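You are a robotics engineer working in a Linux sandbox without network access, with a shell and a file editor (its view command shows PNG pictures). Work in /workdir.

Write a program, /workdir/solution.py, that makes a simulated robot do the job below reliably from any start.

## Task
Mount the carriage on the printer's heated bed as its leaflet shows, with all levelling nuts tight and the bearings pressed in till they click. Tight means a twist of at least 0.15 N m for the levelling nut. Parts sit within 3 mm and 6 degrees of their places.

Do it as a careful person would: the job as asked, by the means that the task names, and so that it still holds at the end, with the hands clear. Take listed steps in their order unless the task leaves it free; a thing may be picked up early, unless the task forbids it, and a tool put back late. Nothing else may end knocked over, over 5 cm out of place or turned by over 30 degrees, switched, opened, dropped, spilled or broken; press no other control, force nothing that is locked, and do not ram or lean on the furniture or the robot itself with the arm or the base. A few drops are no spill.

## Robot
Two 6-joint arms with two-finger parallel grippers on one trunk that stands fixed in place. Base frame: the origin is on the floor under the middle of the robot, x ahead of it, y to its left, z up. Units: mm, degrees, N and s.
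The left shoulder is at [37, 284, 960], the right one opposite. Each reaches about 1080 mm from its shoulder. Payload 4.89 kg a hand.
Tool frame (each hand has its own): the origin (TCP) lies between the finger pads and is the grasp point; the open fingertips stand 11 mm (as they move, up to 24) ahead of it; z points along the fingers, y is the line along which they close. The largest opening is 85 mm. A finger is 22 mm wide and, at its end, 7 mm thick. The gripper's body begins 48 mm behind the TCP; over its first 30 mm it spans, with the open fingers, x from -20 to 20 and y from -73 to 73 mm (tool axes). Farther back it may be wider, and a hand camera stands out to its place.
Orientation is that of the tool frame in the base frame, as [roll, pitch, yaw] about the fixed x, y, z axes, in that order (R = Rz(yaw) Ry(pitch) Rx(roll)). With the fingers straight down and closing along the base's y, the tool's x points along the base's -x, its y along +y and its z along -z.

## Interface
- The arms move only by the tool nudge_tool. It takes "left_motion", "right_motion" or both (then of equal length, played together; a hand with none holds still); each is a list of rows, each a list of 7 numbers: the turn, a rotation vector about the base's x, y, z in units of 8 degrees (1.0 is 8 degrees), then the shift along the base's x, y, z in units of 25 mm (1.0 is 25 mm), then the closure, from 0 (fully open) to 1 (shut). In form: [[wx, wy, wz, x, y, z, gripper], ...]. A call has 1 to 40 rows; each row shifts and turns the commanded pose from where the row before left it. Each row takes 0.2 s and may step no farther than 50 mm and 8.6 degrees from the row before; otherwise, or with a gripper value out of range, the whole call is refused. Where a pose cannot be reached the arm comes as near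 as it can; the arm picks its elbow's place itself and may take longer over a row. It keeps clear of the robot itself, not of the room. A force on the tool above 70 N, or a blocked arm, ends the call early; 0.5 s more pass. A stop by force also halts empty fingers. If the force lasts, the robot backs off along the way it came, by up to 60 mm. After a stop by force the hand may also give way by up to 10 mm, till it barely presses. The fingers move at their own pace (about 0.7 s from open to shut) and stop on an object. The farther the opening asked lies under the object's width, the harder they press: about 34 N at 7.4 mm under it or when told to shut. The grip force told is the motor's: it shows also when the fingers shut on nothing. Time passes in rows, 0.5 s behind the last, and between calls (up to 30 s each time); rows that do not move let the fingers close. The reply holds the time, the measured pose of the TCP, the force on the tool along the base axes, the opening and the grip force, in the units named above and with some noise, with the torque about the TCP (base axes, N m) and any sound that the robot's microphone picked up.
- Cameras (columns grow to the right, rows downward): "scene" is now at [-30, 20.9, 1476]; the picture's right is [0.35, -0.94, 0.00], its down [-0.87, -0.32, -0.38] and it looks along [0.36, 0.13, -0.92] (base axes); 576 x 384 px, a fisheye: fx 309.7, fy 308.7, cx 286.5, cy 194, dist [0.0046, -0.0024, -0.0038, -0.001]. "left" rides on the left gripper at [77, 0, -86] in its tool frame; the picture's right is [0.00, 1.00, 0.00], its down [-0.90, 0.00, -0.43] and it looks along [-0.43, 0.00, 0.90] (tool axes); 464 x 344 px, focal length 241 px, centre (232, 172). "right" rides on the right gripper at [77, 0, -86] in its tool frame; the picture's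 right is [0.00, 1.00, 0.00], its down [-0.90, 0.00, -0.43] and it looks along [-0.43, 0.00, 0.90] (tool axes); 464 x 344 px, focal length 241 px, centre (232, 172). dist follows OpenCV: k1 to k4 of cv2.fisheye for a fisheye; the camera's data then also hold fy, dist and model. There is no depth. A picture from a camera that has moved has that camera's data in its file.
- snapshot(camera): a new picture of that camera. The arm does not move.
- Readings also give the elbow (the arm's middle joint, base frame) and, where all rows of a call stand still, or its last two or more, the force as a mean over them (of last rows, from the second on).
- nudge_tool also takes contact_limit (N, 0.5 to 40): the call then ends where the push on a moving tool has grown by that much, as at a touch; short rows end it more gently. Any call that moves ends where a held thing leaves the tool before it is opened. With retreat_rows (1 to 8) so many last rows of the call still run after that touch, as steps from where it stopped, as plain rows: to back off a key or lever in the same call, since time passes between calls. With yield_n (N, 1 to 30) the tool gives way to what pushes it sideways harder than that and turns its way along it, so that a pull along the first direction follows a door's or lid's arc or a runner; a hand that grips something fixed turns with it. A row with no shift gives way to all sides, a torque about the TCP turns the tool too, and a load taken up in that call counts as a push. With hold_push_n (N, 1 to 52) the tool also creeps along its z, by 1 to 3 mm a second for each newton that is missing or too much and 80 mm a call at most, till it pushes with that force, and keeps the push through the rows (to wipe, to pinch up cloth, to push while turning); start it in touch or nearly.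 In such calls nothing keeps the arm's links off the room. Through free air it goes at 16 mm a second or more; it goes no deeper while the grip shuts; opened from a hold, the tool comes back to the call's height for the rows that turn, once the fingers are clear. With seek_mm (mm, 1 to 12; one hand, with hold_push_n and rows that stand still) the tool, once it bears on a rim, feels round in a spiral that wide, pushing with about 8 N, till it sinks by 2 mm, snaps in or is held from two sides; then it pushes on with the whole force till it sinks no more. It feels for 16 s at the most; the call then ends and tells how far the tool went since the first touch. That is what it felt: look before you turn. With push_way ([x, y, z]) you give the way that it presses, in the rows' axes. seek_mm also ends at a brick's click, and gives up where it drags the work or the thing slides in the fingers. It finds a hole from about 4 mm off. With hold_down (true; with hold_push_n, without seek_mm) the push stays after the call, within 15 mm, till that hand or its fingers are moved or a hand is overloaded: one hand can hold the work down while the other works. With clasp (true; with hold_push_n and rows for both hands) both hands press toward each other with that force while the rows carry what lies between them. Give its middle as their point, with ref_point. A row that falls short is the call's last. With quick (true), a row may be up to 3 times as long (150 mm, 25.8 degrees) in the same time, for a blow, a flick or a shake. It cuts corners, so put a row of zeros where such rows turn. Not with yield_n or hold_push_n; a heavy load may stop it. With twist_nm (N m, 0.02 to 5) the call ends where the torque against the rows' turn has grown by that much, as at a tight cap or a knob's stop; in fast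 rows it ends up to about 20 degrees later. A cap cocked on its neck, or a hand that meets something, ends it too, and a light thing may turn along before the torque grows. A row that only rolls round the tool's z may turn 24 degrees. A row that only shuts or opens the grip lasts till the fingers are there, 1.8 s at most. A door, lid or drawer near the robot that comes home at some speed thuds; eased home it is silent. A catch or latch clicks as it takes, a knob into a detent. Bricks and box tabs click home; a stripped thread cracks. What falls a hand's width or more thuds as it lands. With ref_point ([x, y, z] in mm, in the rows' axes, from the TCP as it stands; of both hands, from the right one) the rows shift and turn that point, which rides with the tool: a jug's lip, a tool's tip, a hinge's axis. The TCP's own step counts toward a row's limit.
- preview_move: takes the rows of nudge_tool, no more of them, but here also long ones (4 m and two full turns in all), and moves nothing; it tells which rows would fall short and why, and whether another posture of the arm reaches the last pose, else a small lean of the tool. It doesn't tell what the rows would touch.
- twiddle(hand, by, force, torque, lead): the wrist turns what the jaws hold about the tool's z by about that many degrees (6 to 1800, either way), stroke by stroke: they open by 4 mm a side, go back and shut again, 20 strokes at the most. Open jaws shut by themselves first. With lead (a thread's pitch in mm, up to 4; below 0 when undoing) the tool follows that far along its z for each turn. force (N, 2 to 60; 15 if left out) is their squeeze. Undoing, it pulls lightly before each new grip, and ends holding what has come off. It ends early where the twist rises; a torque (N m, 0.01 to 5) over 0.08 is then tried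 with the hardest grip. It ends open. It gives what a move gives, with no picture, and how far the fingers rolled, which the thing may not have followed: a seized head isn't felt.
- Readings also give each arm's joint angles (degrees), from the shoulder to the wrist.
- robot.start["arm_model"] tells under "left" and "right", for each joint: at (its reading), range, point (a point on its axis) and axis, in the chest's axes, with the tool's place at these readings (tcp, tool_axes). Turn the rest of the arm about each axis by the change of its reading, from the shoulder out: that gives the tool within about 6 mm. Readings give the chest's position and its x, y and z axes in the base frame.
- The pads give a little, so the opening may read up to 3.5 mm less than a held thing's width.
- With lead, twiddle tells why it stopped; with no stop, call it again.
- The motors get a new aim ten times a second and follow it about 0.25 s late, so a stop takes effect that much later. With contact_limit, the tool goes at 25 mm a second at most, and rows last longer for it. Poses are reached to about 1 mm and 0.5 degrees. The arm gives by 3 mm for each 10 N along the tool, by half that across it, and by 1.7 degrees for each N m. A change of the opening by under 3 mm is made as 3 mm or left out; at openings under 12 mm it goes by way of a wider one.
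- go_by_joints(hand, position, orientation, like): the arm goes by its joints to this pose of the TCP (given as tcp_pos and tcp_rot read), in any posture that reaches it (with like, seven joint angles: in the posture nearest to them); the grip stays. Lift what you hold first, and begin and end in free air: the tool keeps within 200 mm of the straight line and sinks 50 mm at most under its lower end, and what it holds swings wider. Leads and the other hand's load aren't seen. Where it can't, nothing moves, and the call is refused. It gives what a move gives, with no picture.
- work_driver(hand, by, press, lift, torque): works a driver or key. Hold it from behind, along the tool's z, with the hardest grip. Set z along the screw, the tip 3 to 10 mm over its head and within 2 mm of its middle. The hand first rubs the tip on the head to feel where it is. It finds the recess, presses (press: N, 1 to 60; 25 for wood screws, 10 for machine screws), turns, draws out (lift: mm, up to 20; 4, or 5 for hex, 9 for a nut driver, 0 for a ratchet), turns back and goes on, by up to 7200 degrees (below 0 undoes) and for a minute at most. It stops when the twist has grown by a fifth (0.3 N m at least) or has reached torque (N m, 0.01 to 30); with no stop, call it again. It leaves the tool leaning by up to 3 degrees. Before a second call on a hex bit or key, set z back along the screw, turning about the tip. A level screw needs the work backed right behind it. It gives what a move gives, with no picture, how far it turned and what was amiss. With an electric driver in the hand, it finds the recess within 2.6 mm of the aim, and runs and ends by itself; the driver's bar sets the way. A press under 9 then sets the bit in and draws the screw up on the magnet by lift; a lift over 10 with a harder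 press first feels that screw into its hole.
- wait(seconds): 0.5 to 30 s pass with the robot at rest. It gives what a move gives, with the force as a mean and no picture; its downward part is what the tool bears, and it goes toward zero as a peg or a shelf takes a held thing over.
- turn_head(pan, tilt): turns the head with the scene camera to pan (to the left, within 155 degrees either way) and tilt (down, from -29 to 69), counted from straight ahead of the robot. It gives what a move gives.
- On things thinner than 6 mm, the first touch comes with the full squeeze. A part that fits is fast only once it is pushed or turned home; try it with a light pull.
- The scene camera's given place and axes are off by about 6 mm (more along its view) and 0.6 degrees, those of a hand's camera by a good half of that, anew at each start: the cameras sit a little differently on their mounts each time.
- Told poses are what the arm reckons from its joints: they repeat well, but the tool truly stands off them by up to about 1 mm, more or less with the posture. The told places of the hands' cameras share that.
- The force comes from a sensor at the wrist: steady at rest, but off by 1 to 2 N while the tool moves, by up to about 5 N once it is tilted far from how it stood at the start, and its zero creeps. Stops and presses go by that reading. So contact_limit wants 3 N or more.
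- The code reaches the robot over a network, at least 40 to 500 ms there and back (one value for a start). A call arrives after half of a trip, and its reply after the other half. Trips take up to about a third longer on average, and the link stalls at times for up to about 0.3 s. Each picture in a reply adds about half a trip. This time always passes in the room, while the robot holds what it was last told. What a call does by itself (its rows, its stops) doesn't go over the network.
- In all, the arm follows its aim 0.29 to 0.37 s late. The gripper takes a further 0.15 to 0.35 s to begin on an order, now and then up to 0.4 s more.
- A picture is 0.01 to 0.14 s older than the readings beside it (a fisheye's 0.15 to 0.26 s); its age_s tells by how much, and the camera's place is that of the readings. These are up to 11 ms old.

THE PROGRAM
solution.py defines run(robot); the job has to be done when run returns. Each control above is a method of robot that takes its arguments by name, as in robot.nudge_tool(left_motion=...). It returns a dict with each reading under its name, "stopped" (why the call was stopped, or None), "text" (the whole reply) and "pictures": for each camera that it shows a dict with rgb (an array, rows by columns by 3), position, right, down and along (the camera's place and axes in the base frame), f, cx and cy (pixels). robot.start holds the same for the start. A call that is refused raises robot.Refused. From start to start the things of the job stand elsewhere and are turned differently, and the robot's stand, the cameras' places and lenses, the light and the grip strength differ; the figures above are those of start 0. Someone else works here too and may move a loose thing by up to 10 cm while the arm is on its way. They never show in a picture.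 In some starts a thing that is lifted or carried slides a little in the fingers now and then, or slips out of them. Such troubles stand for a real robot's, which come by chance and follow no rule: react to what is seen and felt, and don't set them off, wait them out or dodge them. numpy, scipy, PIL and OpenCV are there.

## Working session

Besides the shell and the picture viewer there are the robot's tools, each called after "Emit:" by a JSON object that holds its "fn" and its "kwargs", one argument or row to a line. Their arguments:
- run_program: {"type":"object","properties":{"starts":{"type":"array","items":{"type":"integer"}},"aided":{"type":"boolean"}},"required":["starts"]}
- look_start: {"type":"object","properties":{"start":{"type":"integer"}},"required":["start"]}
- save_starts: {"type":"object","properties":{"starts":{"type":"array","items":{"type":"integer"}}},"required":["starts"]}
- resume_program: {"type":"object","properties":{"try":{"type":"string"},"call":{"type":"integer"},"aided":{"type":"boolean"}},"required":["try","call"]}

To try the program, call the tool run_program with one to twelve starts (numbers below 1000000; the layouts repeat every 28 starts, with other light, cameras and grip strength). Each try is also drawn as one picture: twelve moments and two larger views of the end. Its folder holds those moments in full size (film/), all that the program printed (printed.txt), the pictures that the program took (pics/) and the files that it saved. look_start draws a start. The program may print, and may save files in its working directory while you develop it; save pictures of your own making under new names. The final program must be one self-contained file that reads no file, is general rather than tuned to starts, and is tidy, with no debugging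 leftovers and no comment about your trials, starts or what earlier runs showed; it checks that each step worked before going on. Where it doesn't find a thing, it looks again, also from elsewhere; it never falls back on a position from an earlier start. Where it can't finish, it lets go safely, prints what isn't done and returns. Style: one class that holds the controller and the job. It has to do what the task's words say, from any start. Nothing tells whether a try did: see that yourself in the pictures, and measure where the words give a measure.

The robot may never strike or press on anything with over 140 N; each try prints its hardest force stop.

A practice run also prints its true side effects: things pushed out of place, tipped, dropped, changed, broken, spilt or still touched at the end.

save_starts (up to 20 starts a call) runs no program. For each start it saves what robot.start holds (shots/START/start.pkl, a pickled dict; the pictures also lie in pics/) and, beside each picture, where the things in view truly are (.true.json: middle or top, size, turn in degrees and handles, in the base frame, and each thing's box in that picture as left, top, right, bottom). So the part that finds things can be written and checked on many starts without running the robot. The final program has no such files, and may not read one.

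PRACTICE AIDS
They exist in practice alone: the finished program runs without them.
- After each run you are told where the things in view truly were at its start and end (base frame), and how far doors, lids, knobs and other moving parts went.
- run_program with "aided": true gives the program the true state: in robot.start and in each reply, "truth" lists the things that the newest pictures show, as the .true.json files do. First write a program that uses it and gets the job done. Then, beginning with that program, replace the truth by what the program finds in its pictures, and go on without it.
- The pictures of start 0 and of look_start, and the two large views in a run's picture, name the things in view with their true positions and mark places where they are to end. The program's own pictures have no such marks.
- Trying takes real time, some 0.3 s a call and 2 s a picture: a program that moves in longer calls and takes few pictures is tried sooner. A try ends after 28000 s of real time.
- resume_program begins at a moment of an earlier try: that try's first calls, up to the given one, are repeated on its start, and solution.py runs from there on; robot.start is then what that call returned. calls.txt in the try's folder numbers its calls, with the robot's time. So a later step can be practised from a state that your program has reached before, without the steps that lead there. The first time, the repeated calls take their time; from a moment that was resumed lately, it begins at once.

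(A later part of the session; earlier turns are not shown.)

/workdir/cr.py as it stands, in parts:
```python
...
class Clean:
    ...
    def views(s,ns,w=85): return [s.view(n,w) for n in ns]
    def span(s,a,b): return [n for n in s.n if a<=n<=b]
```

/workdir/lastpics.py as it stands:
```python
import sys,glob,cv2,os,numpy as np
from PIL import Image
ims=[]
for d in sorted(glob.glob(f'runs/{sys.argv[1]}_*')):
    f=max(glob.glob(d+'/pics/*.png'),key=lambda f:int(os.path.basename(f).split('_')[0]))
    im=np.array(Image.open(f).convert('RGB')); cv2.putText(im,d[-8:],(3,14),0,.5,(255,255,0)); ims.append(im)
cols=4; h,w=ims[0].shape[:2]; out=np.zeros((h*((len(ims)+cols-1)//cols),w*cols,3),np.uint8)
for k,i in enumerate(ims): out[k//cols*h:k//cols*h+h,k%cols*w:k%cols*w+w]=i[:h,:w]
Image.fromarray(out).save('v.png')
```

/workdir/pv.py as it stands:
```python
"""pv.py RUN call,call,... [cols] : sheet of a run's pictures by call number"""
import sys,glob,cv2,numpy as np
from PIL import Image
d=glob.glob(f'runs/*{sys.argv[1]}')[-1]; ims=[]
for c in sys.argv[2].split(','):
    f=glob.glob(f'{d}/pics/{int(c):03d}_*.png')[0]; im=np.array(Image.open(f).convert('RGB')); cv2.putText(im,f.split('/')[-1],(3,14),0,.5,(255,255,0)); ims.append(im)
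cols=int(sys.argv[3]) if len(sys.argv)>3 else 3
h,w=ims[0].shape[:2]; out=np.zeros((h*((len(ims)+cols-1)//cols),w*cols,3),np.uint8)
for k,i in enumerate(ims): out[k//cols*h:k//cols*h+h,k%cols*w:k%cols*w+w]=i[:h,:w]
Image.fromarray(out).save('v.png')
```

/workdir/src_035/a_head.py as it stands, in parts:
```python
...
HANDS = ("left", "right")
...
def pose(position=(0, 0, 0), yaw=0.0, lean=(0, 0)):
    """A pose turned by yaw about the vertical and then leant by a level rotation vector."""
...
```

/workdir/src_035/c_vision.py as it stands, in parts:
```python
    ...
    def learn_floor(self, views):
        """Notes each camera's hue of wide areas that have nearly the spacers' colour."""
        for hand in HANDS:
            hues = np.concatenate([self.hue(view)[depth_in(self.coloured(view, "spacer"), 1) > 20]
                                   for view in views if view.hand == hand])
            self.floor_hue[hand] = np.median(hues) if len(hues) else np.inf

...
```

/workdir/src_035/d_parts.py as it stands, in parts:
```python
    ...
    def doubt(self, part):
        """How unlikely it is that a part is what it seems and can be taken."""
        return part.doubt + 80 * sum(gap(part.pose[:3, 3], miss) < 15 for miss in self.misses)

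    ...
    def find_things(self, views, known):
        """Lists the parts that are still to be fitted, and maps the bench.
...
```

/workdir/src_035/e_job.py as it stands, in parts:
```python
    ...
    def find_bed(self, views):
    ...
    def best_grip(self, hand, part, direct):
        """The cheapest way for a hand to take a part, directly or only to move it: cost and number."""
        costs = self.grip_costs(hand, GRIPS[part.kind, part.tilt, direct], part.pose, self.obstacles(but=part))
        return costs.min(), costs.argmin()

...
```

Emit:
{"fn": "run_program", "kwargs": {
  "starts": [194,195,196,197,198,199,200,204,210,229,237,257],
  "aided": false
}}

```text
start 194: the program ran to its end; ended at 1296 s after 646 calls; force stops 0; side effects: none; picture: runs/035_start194/film.png
truly, at the start (base frame, mm): heated bed middle [860.0, -92.0, 759.0], turned -84.0 degrees; bed carriage middle [837.0, 176.0, 763.0], turned 89.0 degrees; silicone spacer middle [680.0, 54.0, 749.0], turned 113.0 degrees; silicone spacer middle [722.0, 53.0, 749.0], turned -115.0 degrees; silicone spacer middle [689.0, -297.0, 749.0], turned 151.0 degrees; silicone spacer middle [991.0, -83.0, 749.0], turned -16.0 degrees; levelling nut middle [717.0, -154.0, 747.0], turned 140.0 degrees; linear bearing middle [818.0, -250.0, 747.0], turned -70.0 degrees; levelling nut middle [879.0, -379.0, 747.0], turned -90.0 degrees; linear bearing middle [815.0, -411.0, 747.0], turned 5.0 degrees; levelling nut middle [774.0, -347.0, 747.0], turned 151.0 degrees; levelling nut middle [755.0, -285.0, 747.0], turned 59.0 degrees; red lead middle [730.0, -517.0, 742.0]; red plug middle [707.0, -632.0, 746.0], turned -180.0 degrees; red plug middle [753.0, -632.0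, 746.0], turned 180.0 degrees; blue lead middle [820.0, -517.0, 742.0]
truly, at the end (base frame, mm): heated bed middle [809.0, -66.0, 759.0], turned -85.0 degrees; bed carriage middle [810.0, -66.0, 774.0], turned 95.0 degrees; silicone spacer middle [882.0, -140.0, 754.0], turned -153.0 degrees; silicone spacer middle [736.0, 8.0, 754.0], turned 158.0 degrees; levelling nut middle [882.0, -140.0, 774.0], turned -138.0 degrees; linear bearing middle [844.0, -90.0, 775.0], turned -84.0 degrees; levelling nut middle [868.0, 20.0, 774.0], turned 161.0 degrees; levelling nut middle [750.0, -151.0, 774.0], turned 170.0 degrees; levelling nut middle [736.0, 8.0, 774.0], turned -20.0 degrees
The carriage is mounted.

start 195: the program ran to its end; ended at 1225 s after 604 calls; force stops 0; side effects: none; picture: runs/035_start195/film.png
truly, at the start (base frame, mm): heated bed middle [804.0, 111.0, 759.0], turned -92.0 degrees; bed carriage middle [844.0, 362.0, 763.0], turned -77.0 degrees; silicone spacer middle [635.0, 246.0, 749.0], turned -60.0 degrees; silicone spacer middle [678.0, 140.0, 749.0], turned 67.0 degrees; silicone spacer middle [621.0, -63.0, 749.0], turned -151.0 degrees; silicone spacer middle [642.0, 54.0, 749.0], turned -99.0 degrees; levelling nut middle [749.0, -110.0, 747.0], turned -129.0 degrees; linear bearing middle [961.0, 175.0, 747.0], turned -68.0 degrees; levelling nut middle [675.0, -30.0, 747.0], turned 170.0 degrees; linear bearing middle [745.0, -49.0, 747.0], turned -164.0 degrees; levelling nut middle [950.0, -205.0, 747.0], turned -151.0 degrees; linear bearing middle [773.0, -213.0, 747.0], turned 174.0 degrees; levelling nut middle [945.0, -73.0, 747.0], turned -121.0 degrees; linear bearing middle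 [676.0, -170.0, 747.0], turned -137.0 degrees; red lead middle [680.0, -317.0, 742.0]; blue lead middle [770.0, -317.0, 742.0]
truly, at the end (base frame, mm): heated bed middle [809.0, 110.0, 759.0], turned -92.0 degrees; bed carriage middle [809.0, 110.0, 774.0], turned -92.0 degrees; silicone spacer middle [746.0, 193.0, 754.0], turned 65.0 degrees; silicone spacer middle [740.0, 34.0, 754.0], turned -78.0 degrees; levelling nut middle [746.0, 193.0, 774.0], turned -167.0 degrees; linear bearing middle [776.0, 85.0, 775.0], turned -92.0 degrees; levelling nut middle [871.0, 28.0, 774.0], turned -88.0 degrees; linear bearing middle [840.0, 82.0, 775.0], turned -91.0 degrees; levelling nut middle [878.0, 188.0, 774.0], turned 66.0 degrees; linear bearing middle [778.0, 139.0, 775.0], turned 88.0 degrees; levelling nut middle [739.0, 33.0, 774.0], turned -81.0 degrees; linear bearing middle [842.0, 136.0, 775.0], turned -92.0 degrees; red plug middle [657.0, -432.0, 746.0], turned -180.0 degrees; yellow plug middle [657.0, -527.0, 746.0], turned 0.0 degrees; red lead middle [680.0, -317.0, 742.0]; red plug middle [703.0, -432.0, 746.0], turned 180.0 degrees
The carriage is mounted.

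start 196: the program ran to its end; ended at 1196 s after 577 calls; force stops 0; side effects: none; picture: runs/035_start196/film.png
truly, at the start (base frame, mm): heated bed middle [827.0, 11.0, 759.0], turned -87.0 degrees; bed carriage middle [833.0, 268.0, 763.0], turned 4.0 degrees; silicone spacer middle [706.0, -27.0, 749.0], turned -150.0 degrees; silicone spacer middle [638.0, 201.0, 749.0], turned -64.0 degrees; silicone spacer middle [696.0, 113.0, 749.0], turned 33.0 degrees; silicone spacer middle [710.0, -280.0, 749.0], turned 37.0 degrees; levelling nut middle [675.0, -89.0, 747.0], turned 10.0 degrees; linear bearing middle [646.0, -190.0, 747.0], turned 7.0 degrees; levelling nut middle [723.0, -229.0, 747.0], turned 131.0 degrees; linear bearing middle [625.0, -293.0, 747.0], turned 160.0 degrees; levelling nut middle [785.0, -171.0, 747.0], turned 105.0 degrees; linear bearing middle [790.0, -221.0, 747.0], turned 13.0 degrees; levelling nut middle [885.0, -299.0, 747.0], turned 125.0 degrees; linear bearing middle [907.0, -132.0, 747.0], turned -88.0 degrees; red lead middle [680.0, -417.0, 742.0]; blue lead middle [770.0, -417.0, 742.0]
truly, at the end (base frame, mm): heated bed middle [815.0, 10.0, 759.0], turned -88.0 degrees; bed carriage middle [816.0, 10.0, 774.0], turned -88.0 degrees; silicone spacer middle [884.0, -67.0, 754.0], turned -37.0 degrees; silicone spacer middle [746.0, 87.0, 754.0], turned -52.0 degrees; silicone spacer middle [753.0, -73.0, 754.0], turned 69.0 degrees; levelling nut middle [885.0, -67.0, 774.0], turned 86.0 degrees; linear bearing middle [847.0, 38.0, 775.0], turned 93.0 degrees; levelling nut middle [878.0, 93.0, 774.0], turned 22.0 degrees; levelling nut middle [746.0, 87.0, 774.0], turned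 84.0 degrees; levelling nut middle [753.0, -73.0, 774.0], turned -129.0 degrees; linear bearing middle [785.0, -18.0, 775.0], turned -87.0 degrees; red lead middle [680.0, -417.0, 742.0]; red plug middle [657.0, -532.0, 746.0], turned -180.0 degrees
The carriage is mounted.

start 197: the program ran to its end; ended at 1270 s after 665 calls; force stops 0; side effects: none; picture: runs/035_start197/film.png
truly, at the start (base frame, mm): heated bed middle [742.0, -27.0, 759.0], turned -90.0 degrees; bed carriage middle [851.0, 265.0, 763.0], turned -65.0 degrees; silicone spacer middle [939.0, -22.0, 749.0], turned -166.0 degrees; silicone spacer middle [674.0, 227.0, 749.0], turned -54.0 degrees; silicone spacer middle [624.0, -85.0, 749.0], turned 23.0 degrees; silicone spacer middle [676.0, 129.0, 749.0], turned -35.0 degrees; levelling nut middle [647.0, -185.0, 747.0], turned -168.0 degrees; linear bearing middle [788.0, -210.0, 747.0], turned 40.0 degrees; levelling nut middle [714.0, -298.0, 747.0], turned 107.0 degrees; linear bearing middle [632.0, -268.0, 747.0], turned 25.0 degrees; levelling nut middle [727.0, -234.0, 747.0], turned 38.0 degrees; linear bearing middle [942.0, -89.0, 747.0], turned -111.0 degrees; levelling nut middle [962.0, -279.0, 747.0], turned 108.0 degrees; linear bearing middle [929.0, 45.0, 747.0], turned 136.0 degrees; red lead middle [680.0, -417.0, 742.0]; carriage rest middle [802.0, 229.0, 746.0], turned 35.0 degrees
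truly, at the end (base frame, mm): heated bed middle [744.0, -28.0, 759.0], turned -90.0 degrees; bed carriage middle [744.0, -28.0, 774.0], turned -90.0 degrees; silicone spacer middle [678.0, 52.0, 754.0], turned -77.0 degrees; silicone spacer middle [810.0, -109.0, 754.0], turned 133.0 degrees; levelling nut middle [678.0, 53.0, 774.0], turned 136.0 degrees; linear bearing middle [712.0, -55.0, 775.0], turned 89.0 degrees; levelling nut middle [678.0, -107.0, 774.0], turned 158.0 degrees; linear bearing middle [712.0, -1.0, 775.0], turned 89.0 degrees; levelling nut middle [810.0, -108.0, 774.0], turned 134.0 degrees; linear bearing middle [776.0, -55.0, 775.0], turned -90.0 degrees; levelling nut middle [810.0, 52.0, 774.0], turned 24.0 degrees; linear bearing middle [776.0, -1.0, 775.0], turned -90.0 degrees; red lead middle [680.0, -417.0, 742.0]; red plug middle [657.0, -532.0, 746.0], turned -180.0 degrees
Looking again: the fingers did not close on the nut
Looking again: stopped in row 10 (right hand): the held thing left the tool; the commanded pose is now the measured one
The carriage is mounted.

start 198: the program ran to its end; ended at 1107 s after 582 calls; force stops 0; side effects: none; picture: runs/035_start198/film.png
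truly, at the start (base frame, mm): heated bed middle [832.0, -26.0, 759.0], turned 91.0 degrees; bed carriage middle [815.0, 216.0, 763.0], turned -6.0 degrees; silicone spacer middle [713.0, 14.0, 749.0], turned 91.0 degrees; silicone spacer middle [639.0, 60.0, 749.0], turned -17.0 degrees; silicone spacer middle [710.0, -111.0, 749.0], turned 34.0 degrees; silicone spacer middle [657.0, 200.0, 749.0], turned -94.0 degrees; levelling nut middle [720.0, -207.0, 747.0], turned 116.0 degrees; linear bearing middle [736.0, -329.0, 747.0], turned 32.0 degrees; levelling nut middle [653.0, -216.0, 747.0], turned 43.0 degrees; linear bearing middle [720.0, -288.0, 747.0], turned -91.0 degrees; levelling nut middle [965.0, -336.0, 747.0], turned 36.0 degrees; linear bearing middle [641.0, -11.0, 747.0], turned -134.0 degrees; levelling nut middle [662.0, -156.0, 747.0], turned -87.0 degrees; linear bearing middle [788.0, -226.0, 747.0], turned -12.0 degrees; red lead middle [680.0, -467.0, 742.0]; blue lead middle [770.0, -467.0, 742.0]
truly, at the end (base frame, mm): heated bed middle [825.0, -8.0, 759.0], turned 90.0 degrees; bed carriage middle [825.0, -8.0, 774.0], turned -90.0 degrees; silicone spacer middle [890.0, -88.0, 754.0], turned -159.0 degrees; levelling nut middle [759.0, 72.0, 774.0], turned -3.0 degrees; levelling nut middle [891.0, 72.0, 774.0], turned -35.0 degrees; levelling nut middle [758.0, -88.0, 774.0], turned 122.0 degrees; linear bearing middle [857.0, -35.0, 775.0], turned -91.0 degrees; levelling nut middle [890.0, -88.0, 774.0], turned -44.0 degrees; red lead middle [680.0, -467.0, 742.0]
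The carriage is mounted.

start 199: the program ran to its end; ended at 1104 s after 576 calls; force stops 0; side effects: none; picture: runs/035_start199/film.png
truly, at the start (base frame, mm): heated bed middle [825.0, -23.0, 759.0], turned -90.0 degrees; bed carriage middle [756.0, 254.0, 763.0], turned 12.0 degrees; silicone spacer middle [737.0, 117.0, 749.0], turned -146.0 degrees; silicone spacer middle [690.0, 68.0, 749.0], turned -93.0 degrees; silicone spacer middle [637.0, 44.0, 749.0], turned 56.0 degrees; silicone spacer middle [676.0, -178.0, 749.0], turned -17.0 degrees; levelling nut middle [765.0, -269.0, 747.0], turned -111.0 degrees; linear bearing middle [974.0, -220.0, 747.0], turned 142.0 degrees; levelling nut middle [645.0, -303.0, 747.0], turned -93.0 degrees; linear bearing middle [804.0, -321.0, 747.0], turned 49.0 degrees; levelling nut middle [669.0, -93.0, 747.0], turned -32.0 degrees; linear bearing middle [778.0, -190.0, 747.0], turned 31.0 degrees; levelling nut middle [722.0, -192.0, 747.0], turned -9.0 degrees; linear bearing middle [695.0, -260.0, 747.0], turned -87.0 degrees; red lead middle [680.0, -417.0, 742.0]; red plug middle [657.0, -532.0, 746.0], turned -180.0 degrees
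truly, at the end (base frame, mm): heated bed middle [817.0, -14.0, 759.0], turned -89.0 degrees; bed carriage middle [818.0, -15.0, 774.0], turned -90.0 degrees; silicone spacer middle [751.0, 65.0, 754.0], turned -130.0 degrees; silicone spacer middle [884.0, -94.0, 754.0], turned 36.0 degrees; levelling nut middle [884.0, -94.0, 774.0], turned -18.0 degrees; levelling nut middle [751.0, 65.0, 774.0], turned -98.0 degrees; levelling nut middle [883.0, 66.0, 774.0], turned -168.0 degrees; levelling nut middle [752.0, -95.0, 774.0], turned -56.0 degrees; red lead middle [680.0, -417.0, 742.0]; red plug middle [657.0, -532.0, 746.0], turned -180.0 degrees
The carriage is mounted.

start 200: the program ran to its end; ended at 1352 s after 644 calls; force stops 0; side effects: none; picture: runs/035_start200/film.png
truly, at the start (base frame, mm): heated bed middle [864.0, 65.0, 759.0], turned -87.0 degrees; bed carriage middle [822.0, 314.0, 763.0], turned 3.0 degrees; silicone spacer middle [738.0, 78.0, 749.0], turned 78.0 degrees; silicone spacer middle [615.0, 294.0, 749.0], turned 129.0 degrees; silicone spacer middle [700.0, 292.0, 749.0], turned -108.0 degrees; silicone spacer middle [664.0, 365.0, 749.0], turned -29.0 degrees; levelling nut middle [755.0, -102.0, 747.0], turned 119.0 degrees; linear bearing middle [760.0, -217.0, 747.0], turned 27.0 degrees; levelling nut middle [970.0, -135.0, 747.0], turned 13.0 degrees; linear bearing middle [726.0, -16.0, 747.0], turned -179.0 degrees; levelling nut middle [662.0, -249.0, 747.0], turned -77.0 degrees; linear bearing middle [956.0, -76.0, 747.0], turned -113.0 degrees; levelling nut middle [682.0, 46.0, 747.0], turned 12.0 degrees; linear bearing middle [702.0, -156.0, 747.0], turned -133.0 degrees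; red lead middle [680.0, -367.0, 742.0]; carriage rest middle [822.0, 314.0, 746.0], turned 3.0 degrees
truly, at the end (base frame, mm): heated bed middle [806.0, 31.0, 759.0], turned -89.0 degrees; bed carriage middle [805.0, 31.0, 774.0], turned -88.0 degrees; silicone spacer middle [871.0, 112.0, 754.0], turned 48.0 degrees; silicone spacer middle [739.0, 109.0, 754.0], turned -156.0 degrees; levelling nut middle [738.0, 109.0, 774.0], turned 104.0 degrees; linear bearing middle [774.0, 3.0, 775.0], turned 92.0 degrees; levelling nut middle [742.0, -51.0, 774.0], turned 9.0 degrees; linear bearing middle [773.0, 57.0, 775.0], turned -88.0 degrees; levelling nut middle [870.0, 113.0, 774.0], turned 166.0 degrees; linear bearing middle [838.0, 5.0, 775.0], turned 91.0 degrees; levelling nut middle [874.0, -47.0, 774.0], turned 79.0 degrees; linear bearing middle [837.0, 59.0, 775.0], turned -88.0 degrees; red plug middle [657.0, -482.0, 746.0], turned -180.0 degrees; red lead middle [680.0, -367.0, 742.0]; yellow plug middle [657.0, -577.0, 746.0], turned 0.0 degrees; red plug middle [703.0, -482.0, 746.0], turned 180.0 degrees
The carriage is mounted.

start 204: the program ran to its end; ended at 1376 s after 645 calls; force stops 0; side effects: none; picture: runs/035_start204/film.png
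truly, at the start (base frame, mm): heated bed middle [640.0, -67.0, 759.0], turned -45.0 degrees; bed carriage middle [493.0, 83.0, 763.0], turned 40.0 degrees; levelling nut middle [550.0, -194.0, 747.0], turned 61.0 degrees; linear bearing middle [767.0, -1.0, 747.0], turned -85.0 degrees; levelling nut middle [712.0, -271.0, 747.0], turned 164.0 degrees; linear bearing middle [623.0, -235.0, 747.0], turned -125.0 degrees; levelling nut middle [727.0, -352.0, 747.0], turned 73.0 degrees; linear bearing middle [649.0, -290.0, 747.0], turned -72.0 degrees; linear bearing middle [494.0, -116.0, 747.0], turned -27.0 degrees; printer bed leaflet middle [793.0, 183.0, 873.0], turned -52.0 degrees; red lead middle [846.0, -450.0, 742.0]; blue lead middle [910.0, -387.0, 742.0]; bearing rack middle [824.0, -173.0, 743.0], turned -45.0 degrees; red plug middle [912.0, -548.0, 746.0], turned -135.0 degrees
truly, at the end (base frame, mm): heated bed middle [648.0, -70.0, 759.0], turned -48.0 degrees; bed carriage middle [648.0, -70.0, 774.0], turned -48.0 degrees; silicone spacer middle [653.0, -174.0, 754.0], turned -21.0 degrees; silicone spacer middle [546.0, -55.0, 754.0], turned 99.0 degrees; levelling nut middle [545.0, -55.0, 774.0], turned -25.0 degrees; linear bearing middle [606.0, -72.0, 775.0], turned -48.0 degrees; levelling nut middle [751.0, -85.0, 774.0], turned -31.0 degrees; linear bearing middle [690.0, -69.0, 775.0], turned -47.0 degrees; levelling nut middle [653.0, -174.0, 774.0], turned 104.0 degrees; linear bearing middle [642.0, -112.0, 775.0], turned -48.0 degrees; levelling nut middle [643.0, 34.0, 774.0], turned -15.0 degrees; linear bearing middle [654.0, -29.0, 775.0], turned -48.0 degrees; carriage rest middle [493.0, 83.0, 746.0], turned 40.0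 degrees
Looking again: stopped in row 4 (right hand): the held thing left the tool; the commanded pose is now the measured one
Looking again: the carriage is not where it was
The carriage is mounted.

start 210: the program ran to its end; ended at 1370 s after 615 calls; force stops 0; side effects: none; picture: runs/035_start210/film.png
truly, at the start (base frame, mm): heated bed middle [711.0, 3.0, 759.0], turned -45.0 degrees; bed carriage middle [583.0, 236.0, 763.0], turned 45.0 degrees; silicone spacer middle [607.0, -71.0, 749.0], turned 105.0 degrees; silicone spacer middle [699.0, 186.0, 749.0], turned -77.0 degrees; levelling nut middle [803.0, -180.0, 747.0], turned -106.0 degrees; linear bearing middle [757.0, -221.0, 747.0], turned -99.0 degrees; linear bearing middle [795.0, 115.0, 747.0], turned 20.0 degrees; levelling nut middle [644.0, -123.0, 747.0], turned 9.0 degrees; linear bearing middle [952.0, -56.0, 747.0], turned 9.0 degrees; levelling nut middle [871.0, -259.0, 747.0], turned -110.0 degrees; linear bearing middle [756.0, -155.0, 747.0], turned 15.0 degrees; red lead middle [917.0, -380.0, 742.0]; printer bed leaflet middle [872.0, 239.0, 873.0], turned -45.0 degrees; bearing rack middle [894.0, -103.0, 743.0], turned -45.0 degrees; blue lead middle [980.0, -316.0, 742.0]; red plug middle [1015.0, -445.0, 746.0], turned -135.0 degrees
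truly, at the end (base frame, mm): heated bed middle [714.0, 2.0, 759.0], turned -46.0 degrees; bed carriage middle [715.0, 2.0, 774.0], turned -46.0 degrees; silicone spacer middle [612.0, 14.0, 754.0], turned 129.0 degrees; silicone spacer middle [707.0, 105.0, 754.0], turned 140.0 degrees; levelling nut middle [722.0, -101.0, 774.0], turned -47.0 degrees; linear bearing middle [673.0, -1.0, 775.0], turned -46.0 degrees; levelling nut middle [706.0, 106.0, 774.0], turned 123.0 degrees; linear bearing middle [756.0, 5.0, 775.0], turned -47.0 degrees; levelling nut middle [611.0, 14.0, 774.0], turned -3.0 degrees; linear bearing middle [719.0, 44.0, 775.0], turned -47.0 degrees; levelling nut middle [817.0, -10.0, 774.0], turned 37.0 degrees; linear bearing middle [710.0, -40.0, 775.0], turned 133.0 degrees; carriage rest middle [583.0, 236.0, 746.0], turned 45.0 degrees
The carriage is mounted.

start 229: the program ran to its end; ended at 2280 s after 1166 calls; force stops 0; side effects: none; picture: runs/035_start229/film.png
truly, at the start (base frame, mm): heated bed middle [711.0, 16.0, 759.0], turned -54.0 degrees; bed carriage middle [521.0, 183.0, 763.0], turned 47.0 degrees; silicone spacer middle [660.0, -153.0, 749.0], turned -172.0 degrees; silicone spacer middle [557.0, -33.0, 749.0], turned 152.0 degrees; levelling nut middle [747.0, -192.0, 747.0], turned -128.0 degrees; linear bearing middle [811.0, -168.0, 747.0], turned -171.0 degrees; levelling nut middle [823.0, -289.0, 747.0], turned 165.0 degrees; linear bearing middle [919.0, -4.0, 747.0], turned 16.0 degrees; levelling nut middle [708.0, -247.0, 747.0], turned 131.0 degrees; linear bearing middle [994.0, -18.0, 747.0], turned 24.0 degrees; levelling nut middle [594.0, -119.0, 747.0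], turned -110.0 degrees; linear bearing middle [1023.0, -118.0, 747.0], turned -41.0 degrees; printer bed leaflet middle [882.0, 246.0, 873.0], turned -51.0 degrees; red lead middle [917.0, -380.0, 742.0]; bearing rack middle [894.0, -103.0, 743.0], turned -45.0 degrees; blue lead middle [980.0, -316.0, 742.0]
truly, at the end (base frame, mm): heated bed middle [714.0, 19.0, 759.0], turned -53.0 degrees; bed carriage middle [714.0, 20.0, 774.0], turned -53.0 degrees; silicone spacer middle [613.0, 44.0, 754.0], turned -53.0 degrees; levelling nut middle [814.0, -5.0, 774.0], turned -12.0 degrees; linear bearing middle [672.0, 23.0, 775.0], turned 127.0 degrees; levelling nut middle [718.0, 123.0, 774.0], turned 68.0 degrees; linear bearing middle [704.0, -21.0, 775.0], turned -54.0 degrees; levelling nut middle [709.0, -84.0, 774.0], turned -175.0 degrees; linear bearing middle [723.0, 61.0, 775.0], turned 127.0 degrees; levelling nut middle [613.0, 44.0, 774.0], turned -170.0 degrees; linear bearing middle [756.0, 18.0, 775.0], turned -53.0 degrees; carriage rest middle [521.0, 183.0, 746.0], turned 47.0 degrees
Looking again: the fingers did not close on the bearing
Looking again: there is no bearing where one was seen
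Looking again: there is no bearing where one was seen
Looking again: there is no bearing where one was seen
Looking again: there is no bearing where one was seen
Looking again: there is no bearing where one was seen
Looking again: there is no bearing where one was seen
Looking again: there is no bearing where one was seen
Looking again: there is no bearing where one was seen
Looking again: there is no bearing where one was seen
Looking again: there is no bearing where one was seen
Looking again: there is no bearing where one was seen
Looking again: there is no bearing where one was seen
Looking again: there is no bearing where one was seen
The carriage is mounted.

start 237: the program ran to its end; ended at 1259 s after 594 calls; force stops 0; side effects: none; picture: runs/035_start237/film.png
truly, at the start (base frame, mm): heated bed middle [812.0, 23.0, 759.0], turned 92.0 degrees; bed carriage middle [785.0, 275.0, 763.0], turned -176.0 degrees; silicone spacer middle [741.0, 163.0, 749.0], turned 86.0 degrees; silicone spacer middle [629.0, 236.0, 749.0], turned 85.0 degrees; silicone spacer middle [642.0, 20.0, 749.0], turned 61.0 degrees; silicone spacer middle [682.0, -198.0, 749.0], turned -9.0 degrees; levelling nut middle [674.0, -38.0, 747.0], turned 78.0 degrees; linear bearing middle [777.0, -157.0, 747.0], turned -54.0 degrees; levelling nut middle [764.0, -229.0, 747.0], turned 25.0 degrees; linear bearing middle [700.0, -268.0, 747.0], turned -168.0 degrees; levelling nut middle [637.0, 177.0, 747.0], turned -159.0 degrees; linear bearing middle [695.0, -158.0, 747.0], turned -173.0 degrees; levelling nut middle [666.0, -100.0, 747.0], turned -175.0 degrees; linear bearing middle [897.0, -290.0, 747.0], turned 96.0 degrees; carriage rest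 middle [853.0, 255.0, 746.0], turned -3.0 degrees; red lead middle [680.0, -417.0, 742.0]
truly, at the end (base frame, mm): heated bed middle [812.0, 26.0, 759.0], turned 91.0 degrees; bed carriage middle [812.0, 26.0, 774.0], turned 91.0 degrees; silicone spacer middle [748.0, -56.0, 754.0], turned -132.0 degrees; silicone spacer middle [881.0, -52.0, 754.0], turned 147.0 degrees; silicone spacer middle [744.0, 104.0, 754.0], turned 112.0 degrees; levelling nut middle [748.0, -56.0, 774.0], turned 153.0 degrees; levelling nut middle [880.0, -52.0, 774.0], turned 152.0 degrees; levelling nut middle [876.0, 108.0, 774.0], turned 60.0 degrees; linear bearing middle [844.0, 53.0, 775.0], turned -89.0 degrees; levelling nut middle [744.0, 104.0, 774.0], turned 173.0 degrees; red lead middle [680.0, -417.0, 742.0]; red plug middle [657.0, -532.0, 746.0], turned -180.0 degrees
Looking again: the fingers did not close on the spacer
The carriage is mounted.

start 257: the program ran to its end; ended at 1487 s after 761 calls; force stops 0; side effects: none; picture: runs/035_start257/film.png
truly, at the start (base frame, mm): heated bed middle [711.0, 16.0, 759.0], turned -54.0 degrees; bed carriage middle [521.0, 183.0, 763.0], turned 47.0 degrees; silicone spacer middle [660.0, -153.0, 749.0], turned -172.0 degrees; silicone spacer middle [557.0, -33.0, 749.0], turned 152.0 degrees; silicone spacer middle [459.0, 45.0, 749.0], turned 47.0 degrees; silicone spacer middle [500.0, -12.0, 749.0], turned -30.0 degrees; levelling nut middle [747.0, -192.0, 747.0], turned -128.0 degrees; linear bearing middle [811.0, -168.0, 747.0], turned -171.0 degrees; levelling nut middle [823.0, -289.0, 747.0], turned 165.0 degrees; linear bearing middle [919.0, -4.0, 747.0], turned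 16.0 degrees; levelling nut middle [708.0, -247.0, 747.0], turned 131.0 degrees; linear bearing middle [994.0, -18.0, 747.0], turned 24.0 degrees; levelling nut middle [594.0, -119.0, 747.0], turned -110.0 degrees; linear bearing middle [1023.0, -118.0, 747.0], turned -41.0 degrees; printer bed leaflet middle [882.0, 246.0, 873.0], turned -51.0 degrees; red lead middle [917.0, -380.0, 742.0]
truly, at the end (base frame, mm): heated bed middle [714.0, 16.0, 759.0], turned -54.0 degrees; bed carriage middle [715.0, 16.0, 774.0], turned -54.0 degrees; silicone spacer middle [614.0, 42.0, 754.0], turned -158.0 degrees; silicone spacer middle [707.0, -87.0, 754.0], turned 84.0 degrees; levelling nut middle [720.0, 120.0, 774.0], turned 117.0 degrees; linear bearing middle [673.0, 19.0, 775.0], turned 126.0 degrees; levelling nut middle [707.0, -87.0, 774.0], turned -142.0 degrees; linear bearing middle [756.0, 13.0, 775.0], turned -54.0 degrees; levelling nut middle [613.0, 42.0, 774.0], turned 82.0 degrees; linear bearing middle [724.0, 57.0, 775.0], turned 126.0 degrees; levelling nut middle [814.0, -10.0, 774.0], turned 75.0 degrees; linear bearing middle [705.0, -24.0, 775.0], turned -54.0 degrees; carriage rest middle [521.0, 183.0, 746.0], turned 47.0 degrees
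Looking again: the spacer slid in the fingers
Looking again: the spacer slid in the fingers
Looking again: the fingers did not close on the nut
The carriage is mounted.
```

```bash
cd /workdir && cmp solution.py solution_035.py && cmp solution.py runs/035_start229/solution.py && echo same && python3 lastpics.py 035 && python3 - <<'E'
import glob,cv2,numpy as np
from PIL import Image
out=[]
for d in sorted(glob.glob('runs/035_*')):
    f=sorted(glob.glob(d+'/film/*.png'))[-1]
    out.append((d,np.array(Image.open(f).convert('RGB'))))
h,w=out[0][1].shape[:2]
sheet=np.zeros((3*h,4*w,3),np.uint8)
for k,(d,im) in enumerate(out):
    im=im.copy(); cv2.putText(im,d[-8:],(3,14),0,.5,(255,255,0))
    sheet[k//4*h:k//4*h+h,k%4*w:k%4*w+w]=im
Image.fromarray(sheet).save('v1.png')
E
ls runs/035_start229/pics | grep png | sort -n | sed 's/.png//;s/_left/L/;s/_right/R/' | tr '\n' ' '
```

```text
same
000L 000R 000_scene 006L 008R 012L 014R 018L 020R 031L 035L 039L 044R 048R 051R 057L 060L 064L 069R 073R 077R 080R 092R 105R 110L 113L 124L 131L 136R 139R 150R 156R 161L 164L 174L 183L 187R 191R 202R 208R 212R 215R 225R 274R 277R 286R 333R 336R 346R 387R 390R 400R 445L 457R 469R 483L 495R 499R 508R 517R 521R 524R 536L 538R 541L 543R 546L 548R 552L 555L 558L 561L 566R 569R 573L 576L 587L 598L 602L 605L 609L 611R 614L 616R 619L 621R 625L 628L 631L 635L 639R 642R 645R 648R 652L 654R 657L 659R 662L 664R 668L 671L 675L 678L 682R 685R 688R 691R 695L 697R 700L 702R 705L 707R 712L 715L 718L 721L 725R 728R 731R 734R 738L 740R 743L 745R 748L 750R 755L 758L 761L 764L 768R 771R 774R 777R 794R 797R 806R 819R 823R 826R 830L 832R 835L 837R 841L 843R 847L 850L 853L 856L 860R 863R 866R 869R 873L 875R 878L 880R 883L 885R 890L 893L 896L 899L 903R 906R 909R 912R 916L 918R 921L 923R 926L 928R 932L 935L 938L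 941L 946R 949R 952R 955R 959L 961R 964L 966R 969L 971R 975L 978L 981L 984L 988R 991R 995R 998R 1002L 1004R 1007L 1009R 1012L 1014R 1018L 1021L 1024L 1027L 1031R 1034R 1037R 1040R 1044L 1046R 1049L 1051R 1054L 1057R 1061L 1064L 1067L 1070L 1074R 1077R 1080R 1083R 1087L 1089R 1092L 1094R 1097L 1099R 1103L 1106L 1109L 1112L 1117R 1120R 1123R 1126R 1130L 1132R 1135L 1137R 1140L 1142R 1146L 1149L 1152L 1155L 1159R 1162R 1166L 1169L 1174L 1176R 1179L 1181R 1184L 1186R 1190R 1193R 1208R 1211R 1221R 1232R 
```

View /workdir/v.png

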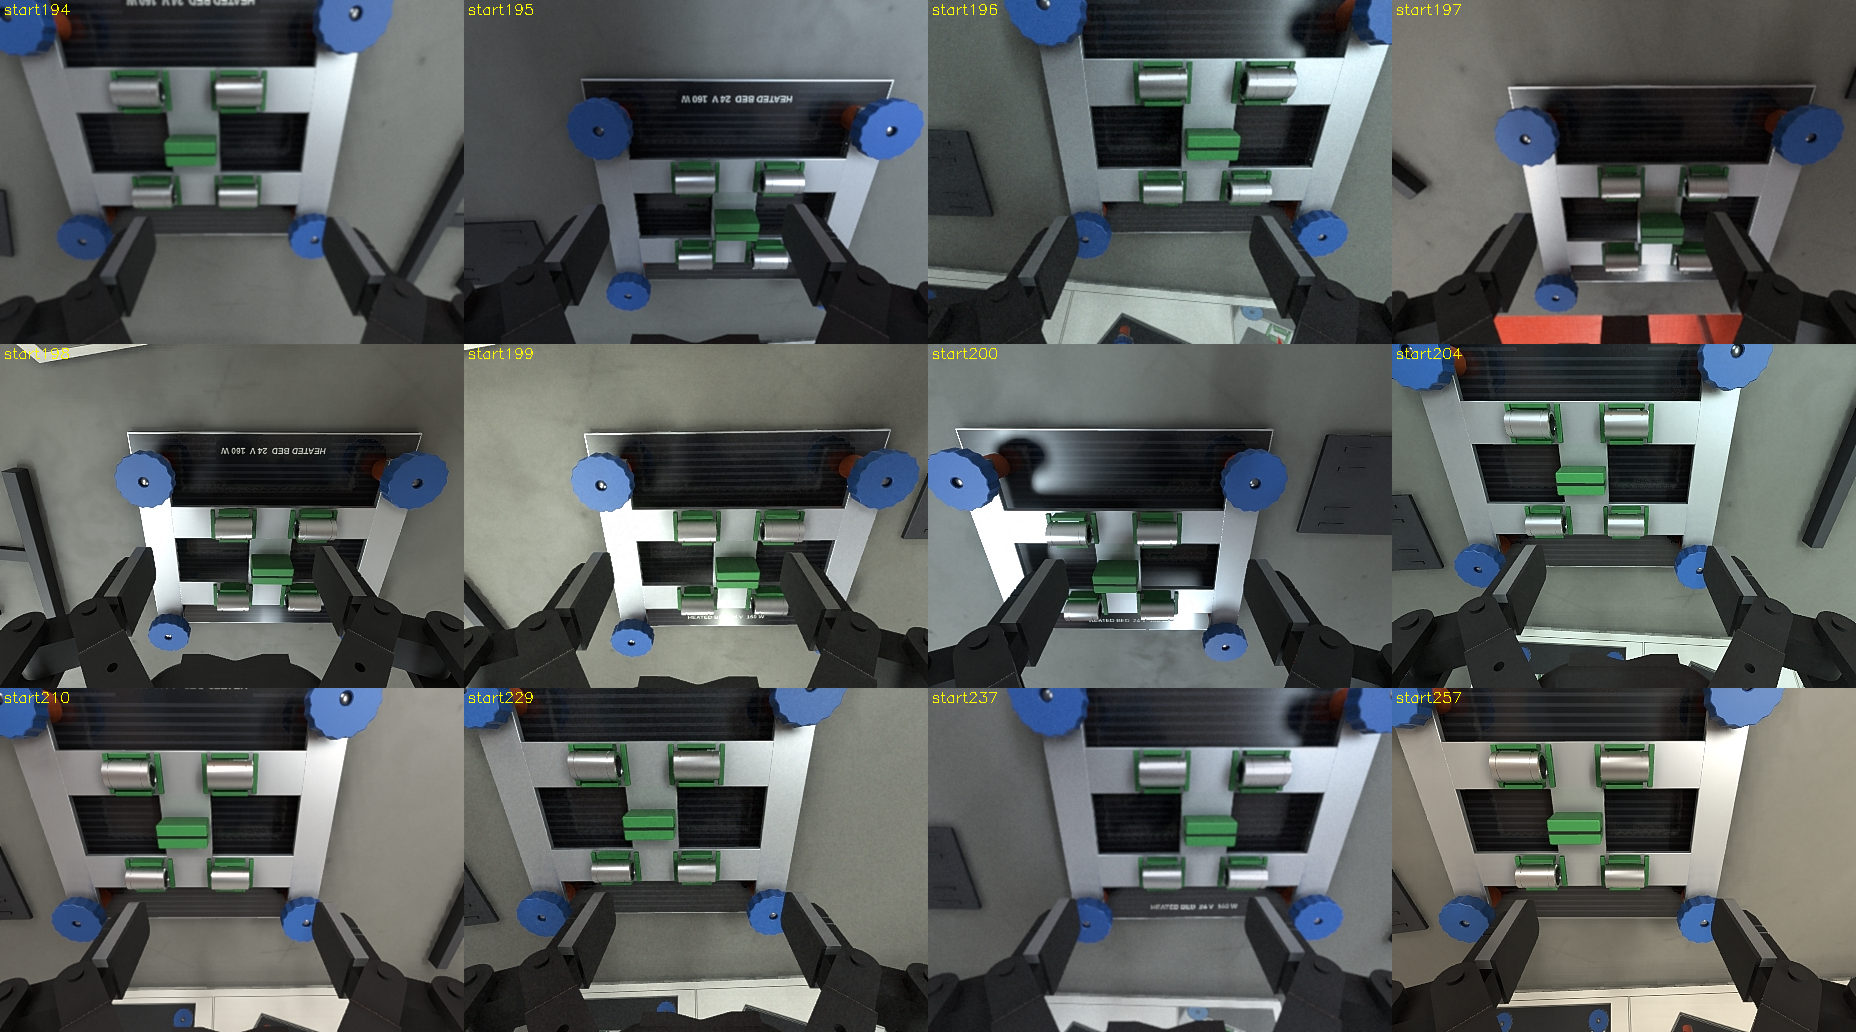

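View /workdir/v1.png

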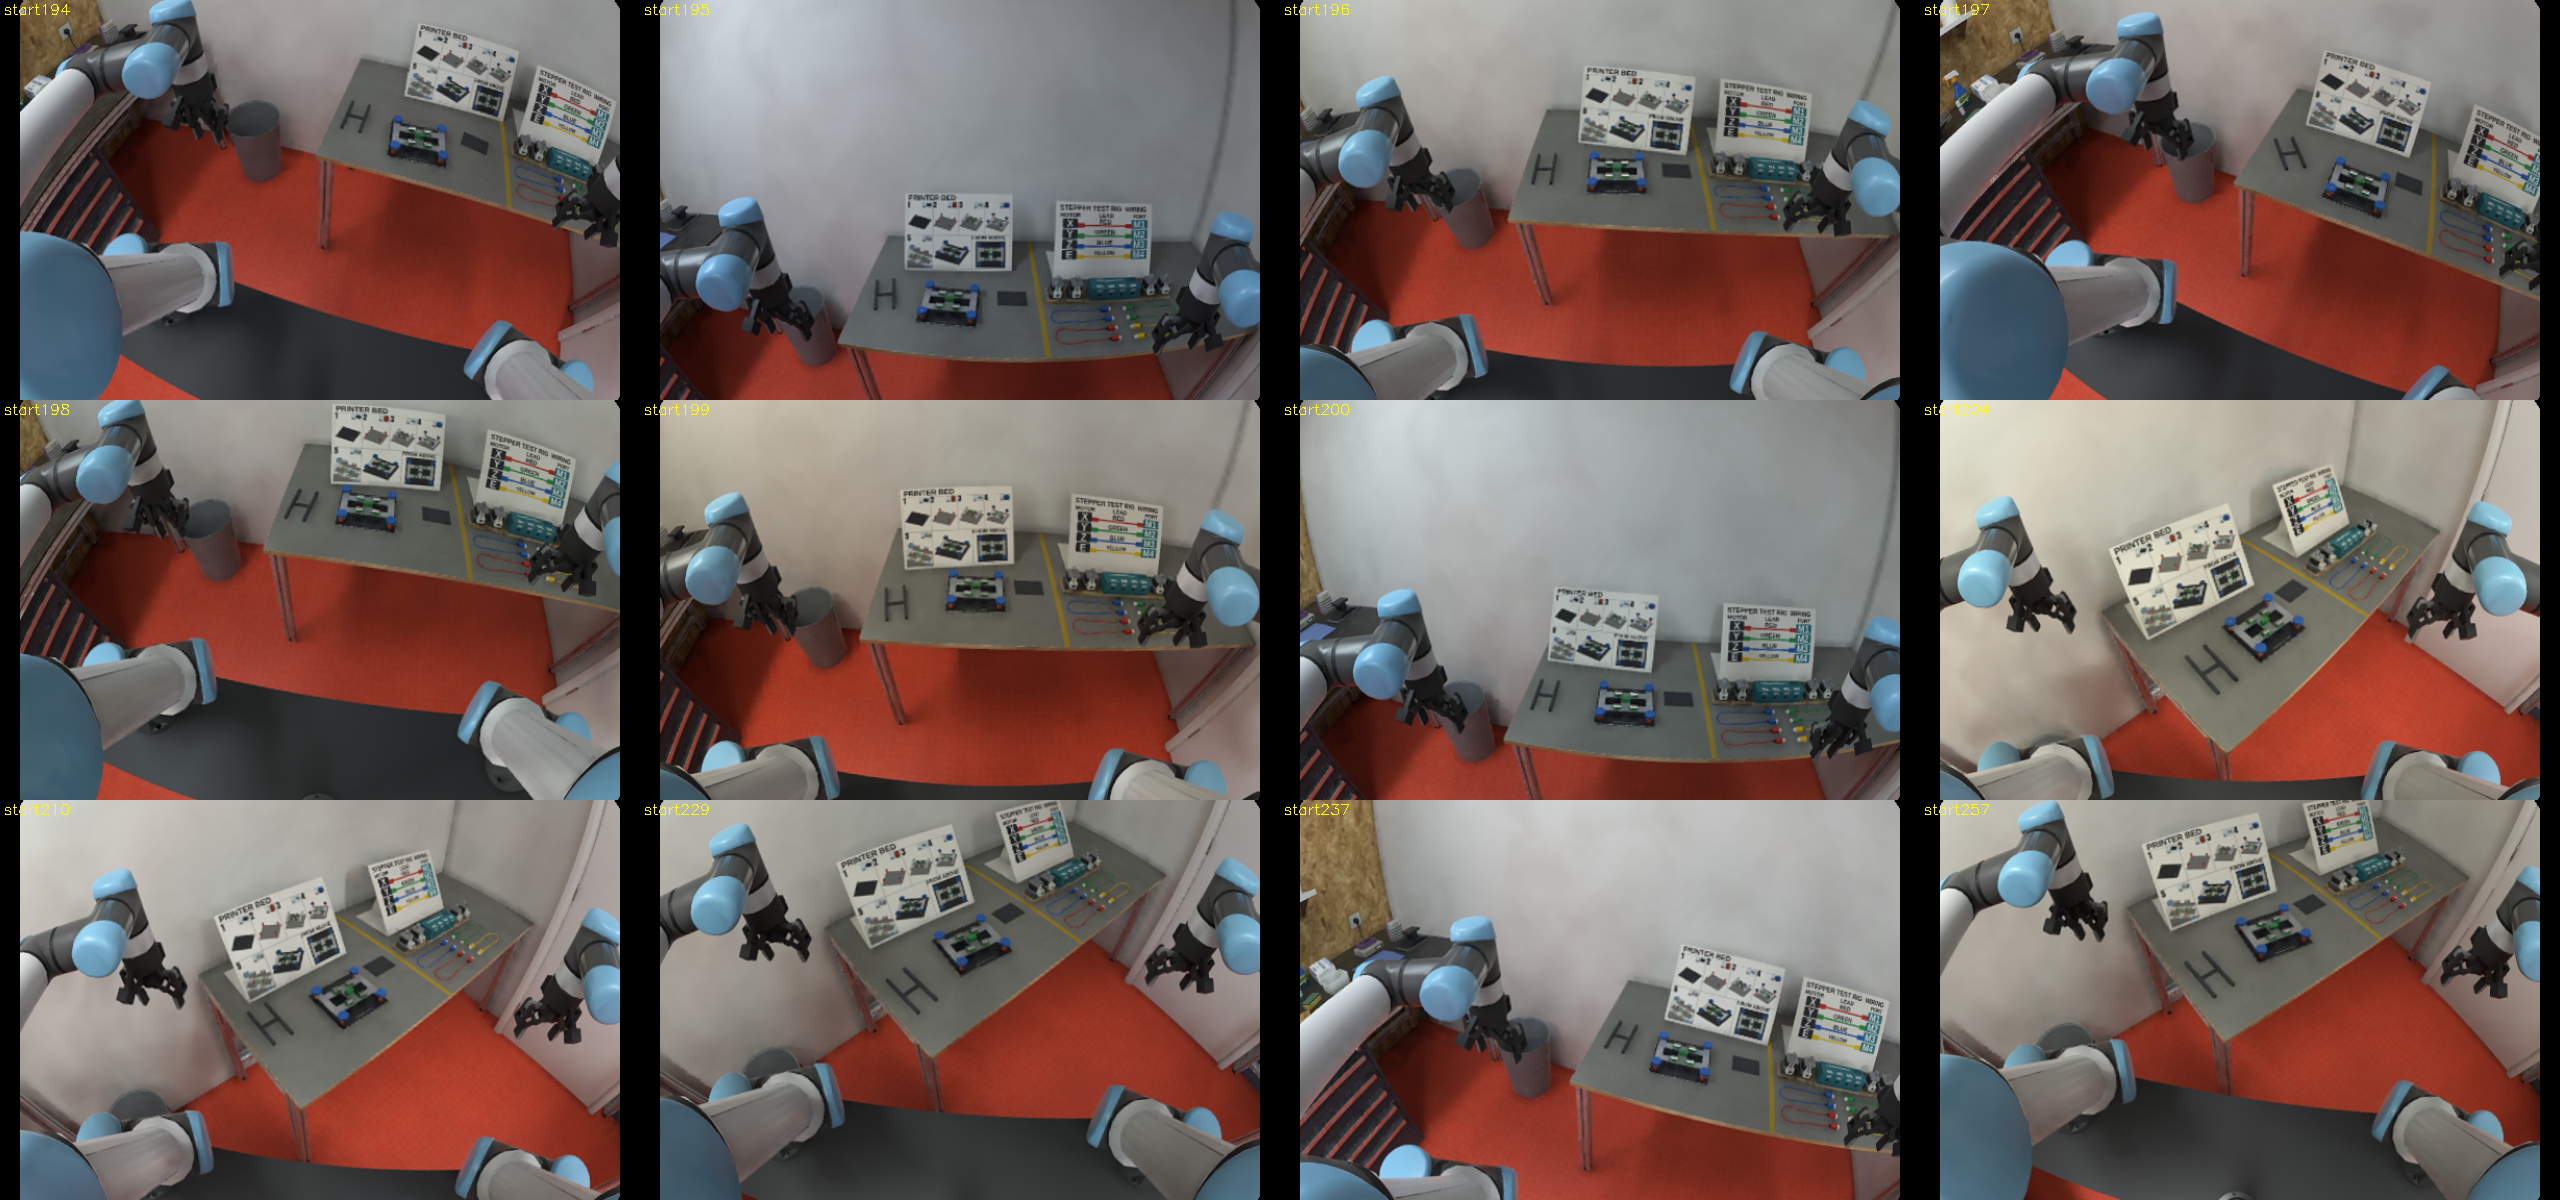

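```bash
cd /workdir && cat > t61.py <<'E'
from cr import *
def L(j):
    return [(*p.pose[:2,3].round().astype(int).tolist(),p.tilt,int(p.doubt),int(min(j.best_grip(h,p,False)[0] for h in HANDS))) for p in j.parts if p.kind=='bearing']
c=Clean('035_start229'); j=c.j; print()
j.find_things(c.views(c.n[:12]),[]); print('first',L(j))
j.empty={'spacer':[],'carriage':[],'nut':[],'bearing':[0,1,2]}
for a,b,n in ((536,569,3),(609,642,2),(652,685,2),(738,771,2),(830,863,1),(916,949,1),(1174,1186,1)):
    j.empty['bearing']=list(range(n)); known=[p for p in j.parts if not j.doubt(p)]; j.parts=[]
    V=c.views(c.span(a,b)); j.learn_floor(V[:6]); j.find_bed(V[:6]); j.find_things(V[:6],known); print(a,'high',L(j))
    if len(V)>6: j.find_things(V,known); print(a,'close',L(j))
E
python3 t61.py; python3 pv.py 035_start229 008,521,524,538,573,576,774,777,832,1190,1193,1208 4
```

```text
cal 0.98 cal 0.93 
first [(814, -170, 90, 0, 2), (926, -4, 90, 0, 30), (1004, -16, 90, 0, 21), (1026, -120, 90, 36, 15)]
536 high [(864, 34, 90, 0, 1), (1024, -120, 90, 0, 16), (938, 34, 90, 137, 369), (950, 94, 90, 188, 739)]
536 close [(864, 34, 90, 0, 1), (994, -18, 90, 0, 105), (1026, -118, 90, 0, 54)]
609 high [(1026, -118, 90, 0, 15), (658, -42, 180, 46, 2), (938, 34, 90, 118, 369), (1158, 6, 90, 146, 1065), (950, 94, 90, 171, 740)]
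609 close [(996, -16, 90, 0, 213), (1028, -120, 90, 0, 57)]
652 high [(1026, -120, 90, 0, 15), (918, -252, 180, 51, 1), (944, 36, 90, 139, 442), (950, 94, 90, 155, 738)]
652 close [(996, -18, 90, 0, 96), (1028, -120, 90, 0, 52)]
738 high [(996, -18, 90, 0, 68), (1026, -120, 90, 0, 22)]
738 close [(994, -18, 90, 0, 103), (1028, -120, 90, 0, 55)]
830 high [(1158, 6, 90, 176, 1065)]
830 close [(996, -16, 90, 0, 213)]
916 high [(996, -18, 90, 0, 73)]
916 close [(996, -16, 90, 0, 209)]
1174 high [(994, -18, 90, 0, 75)]
```

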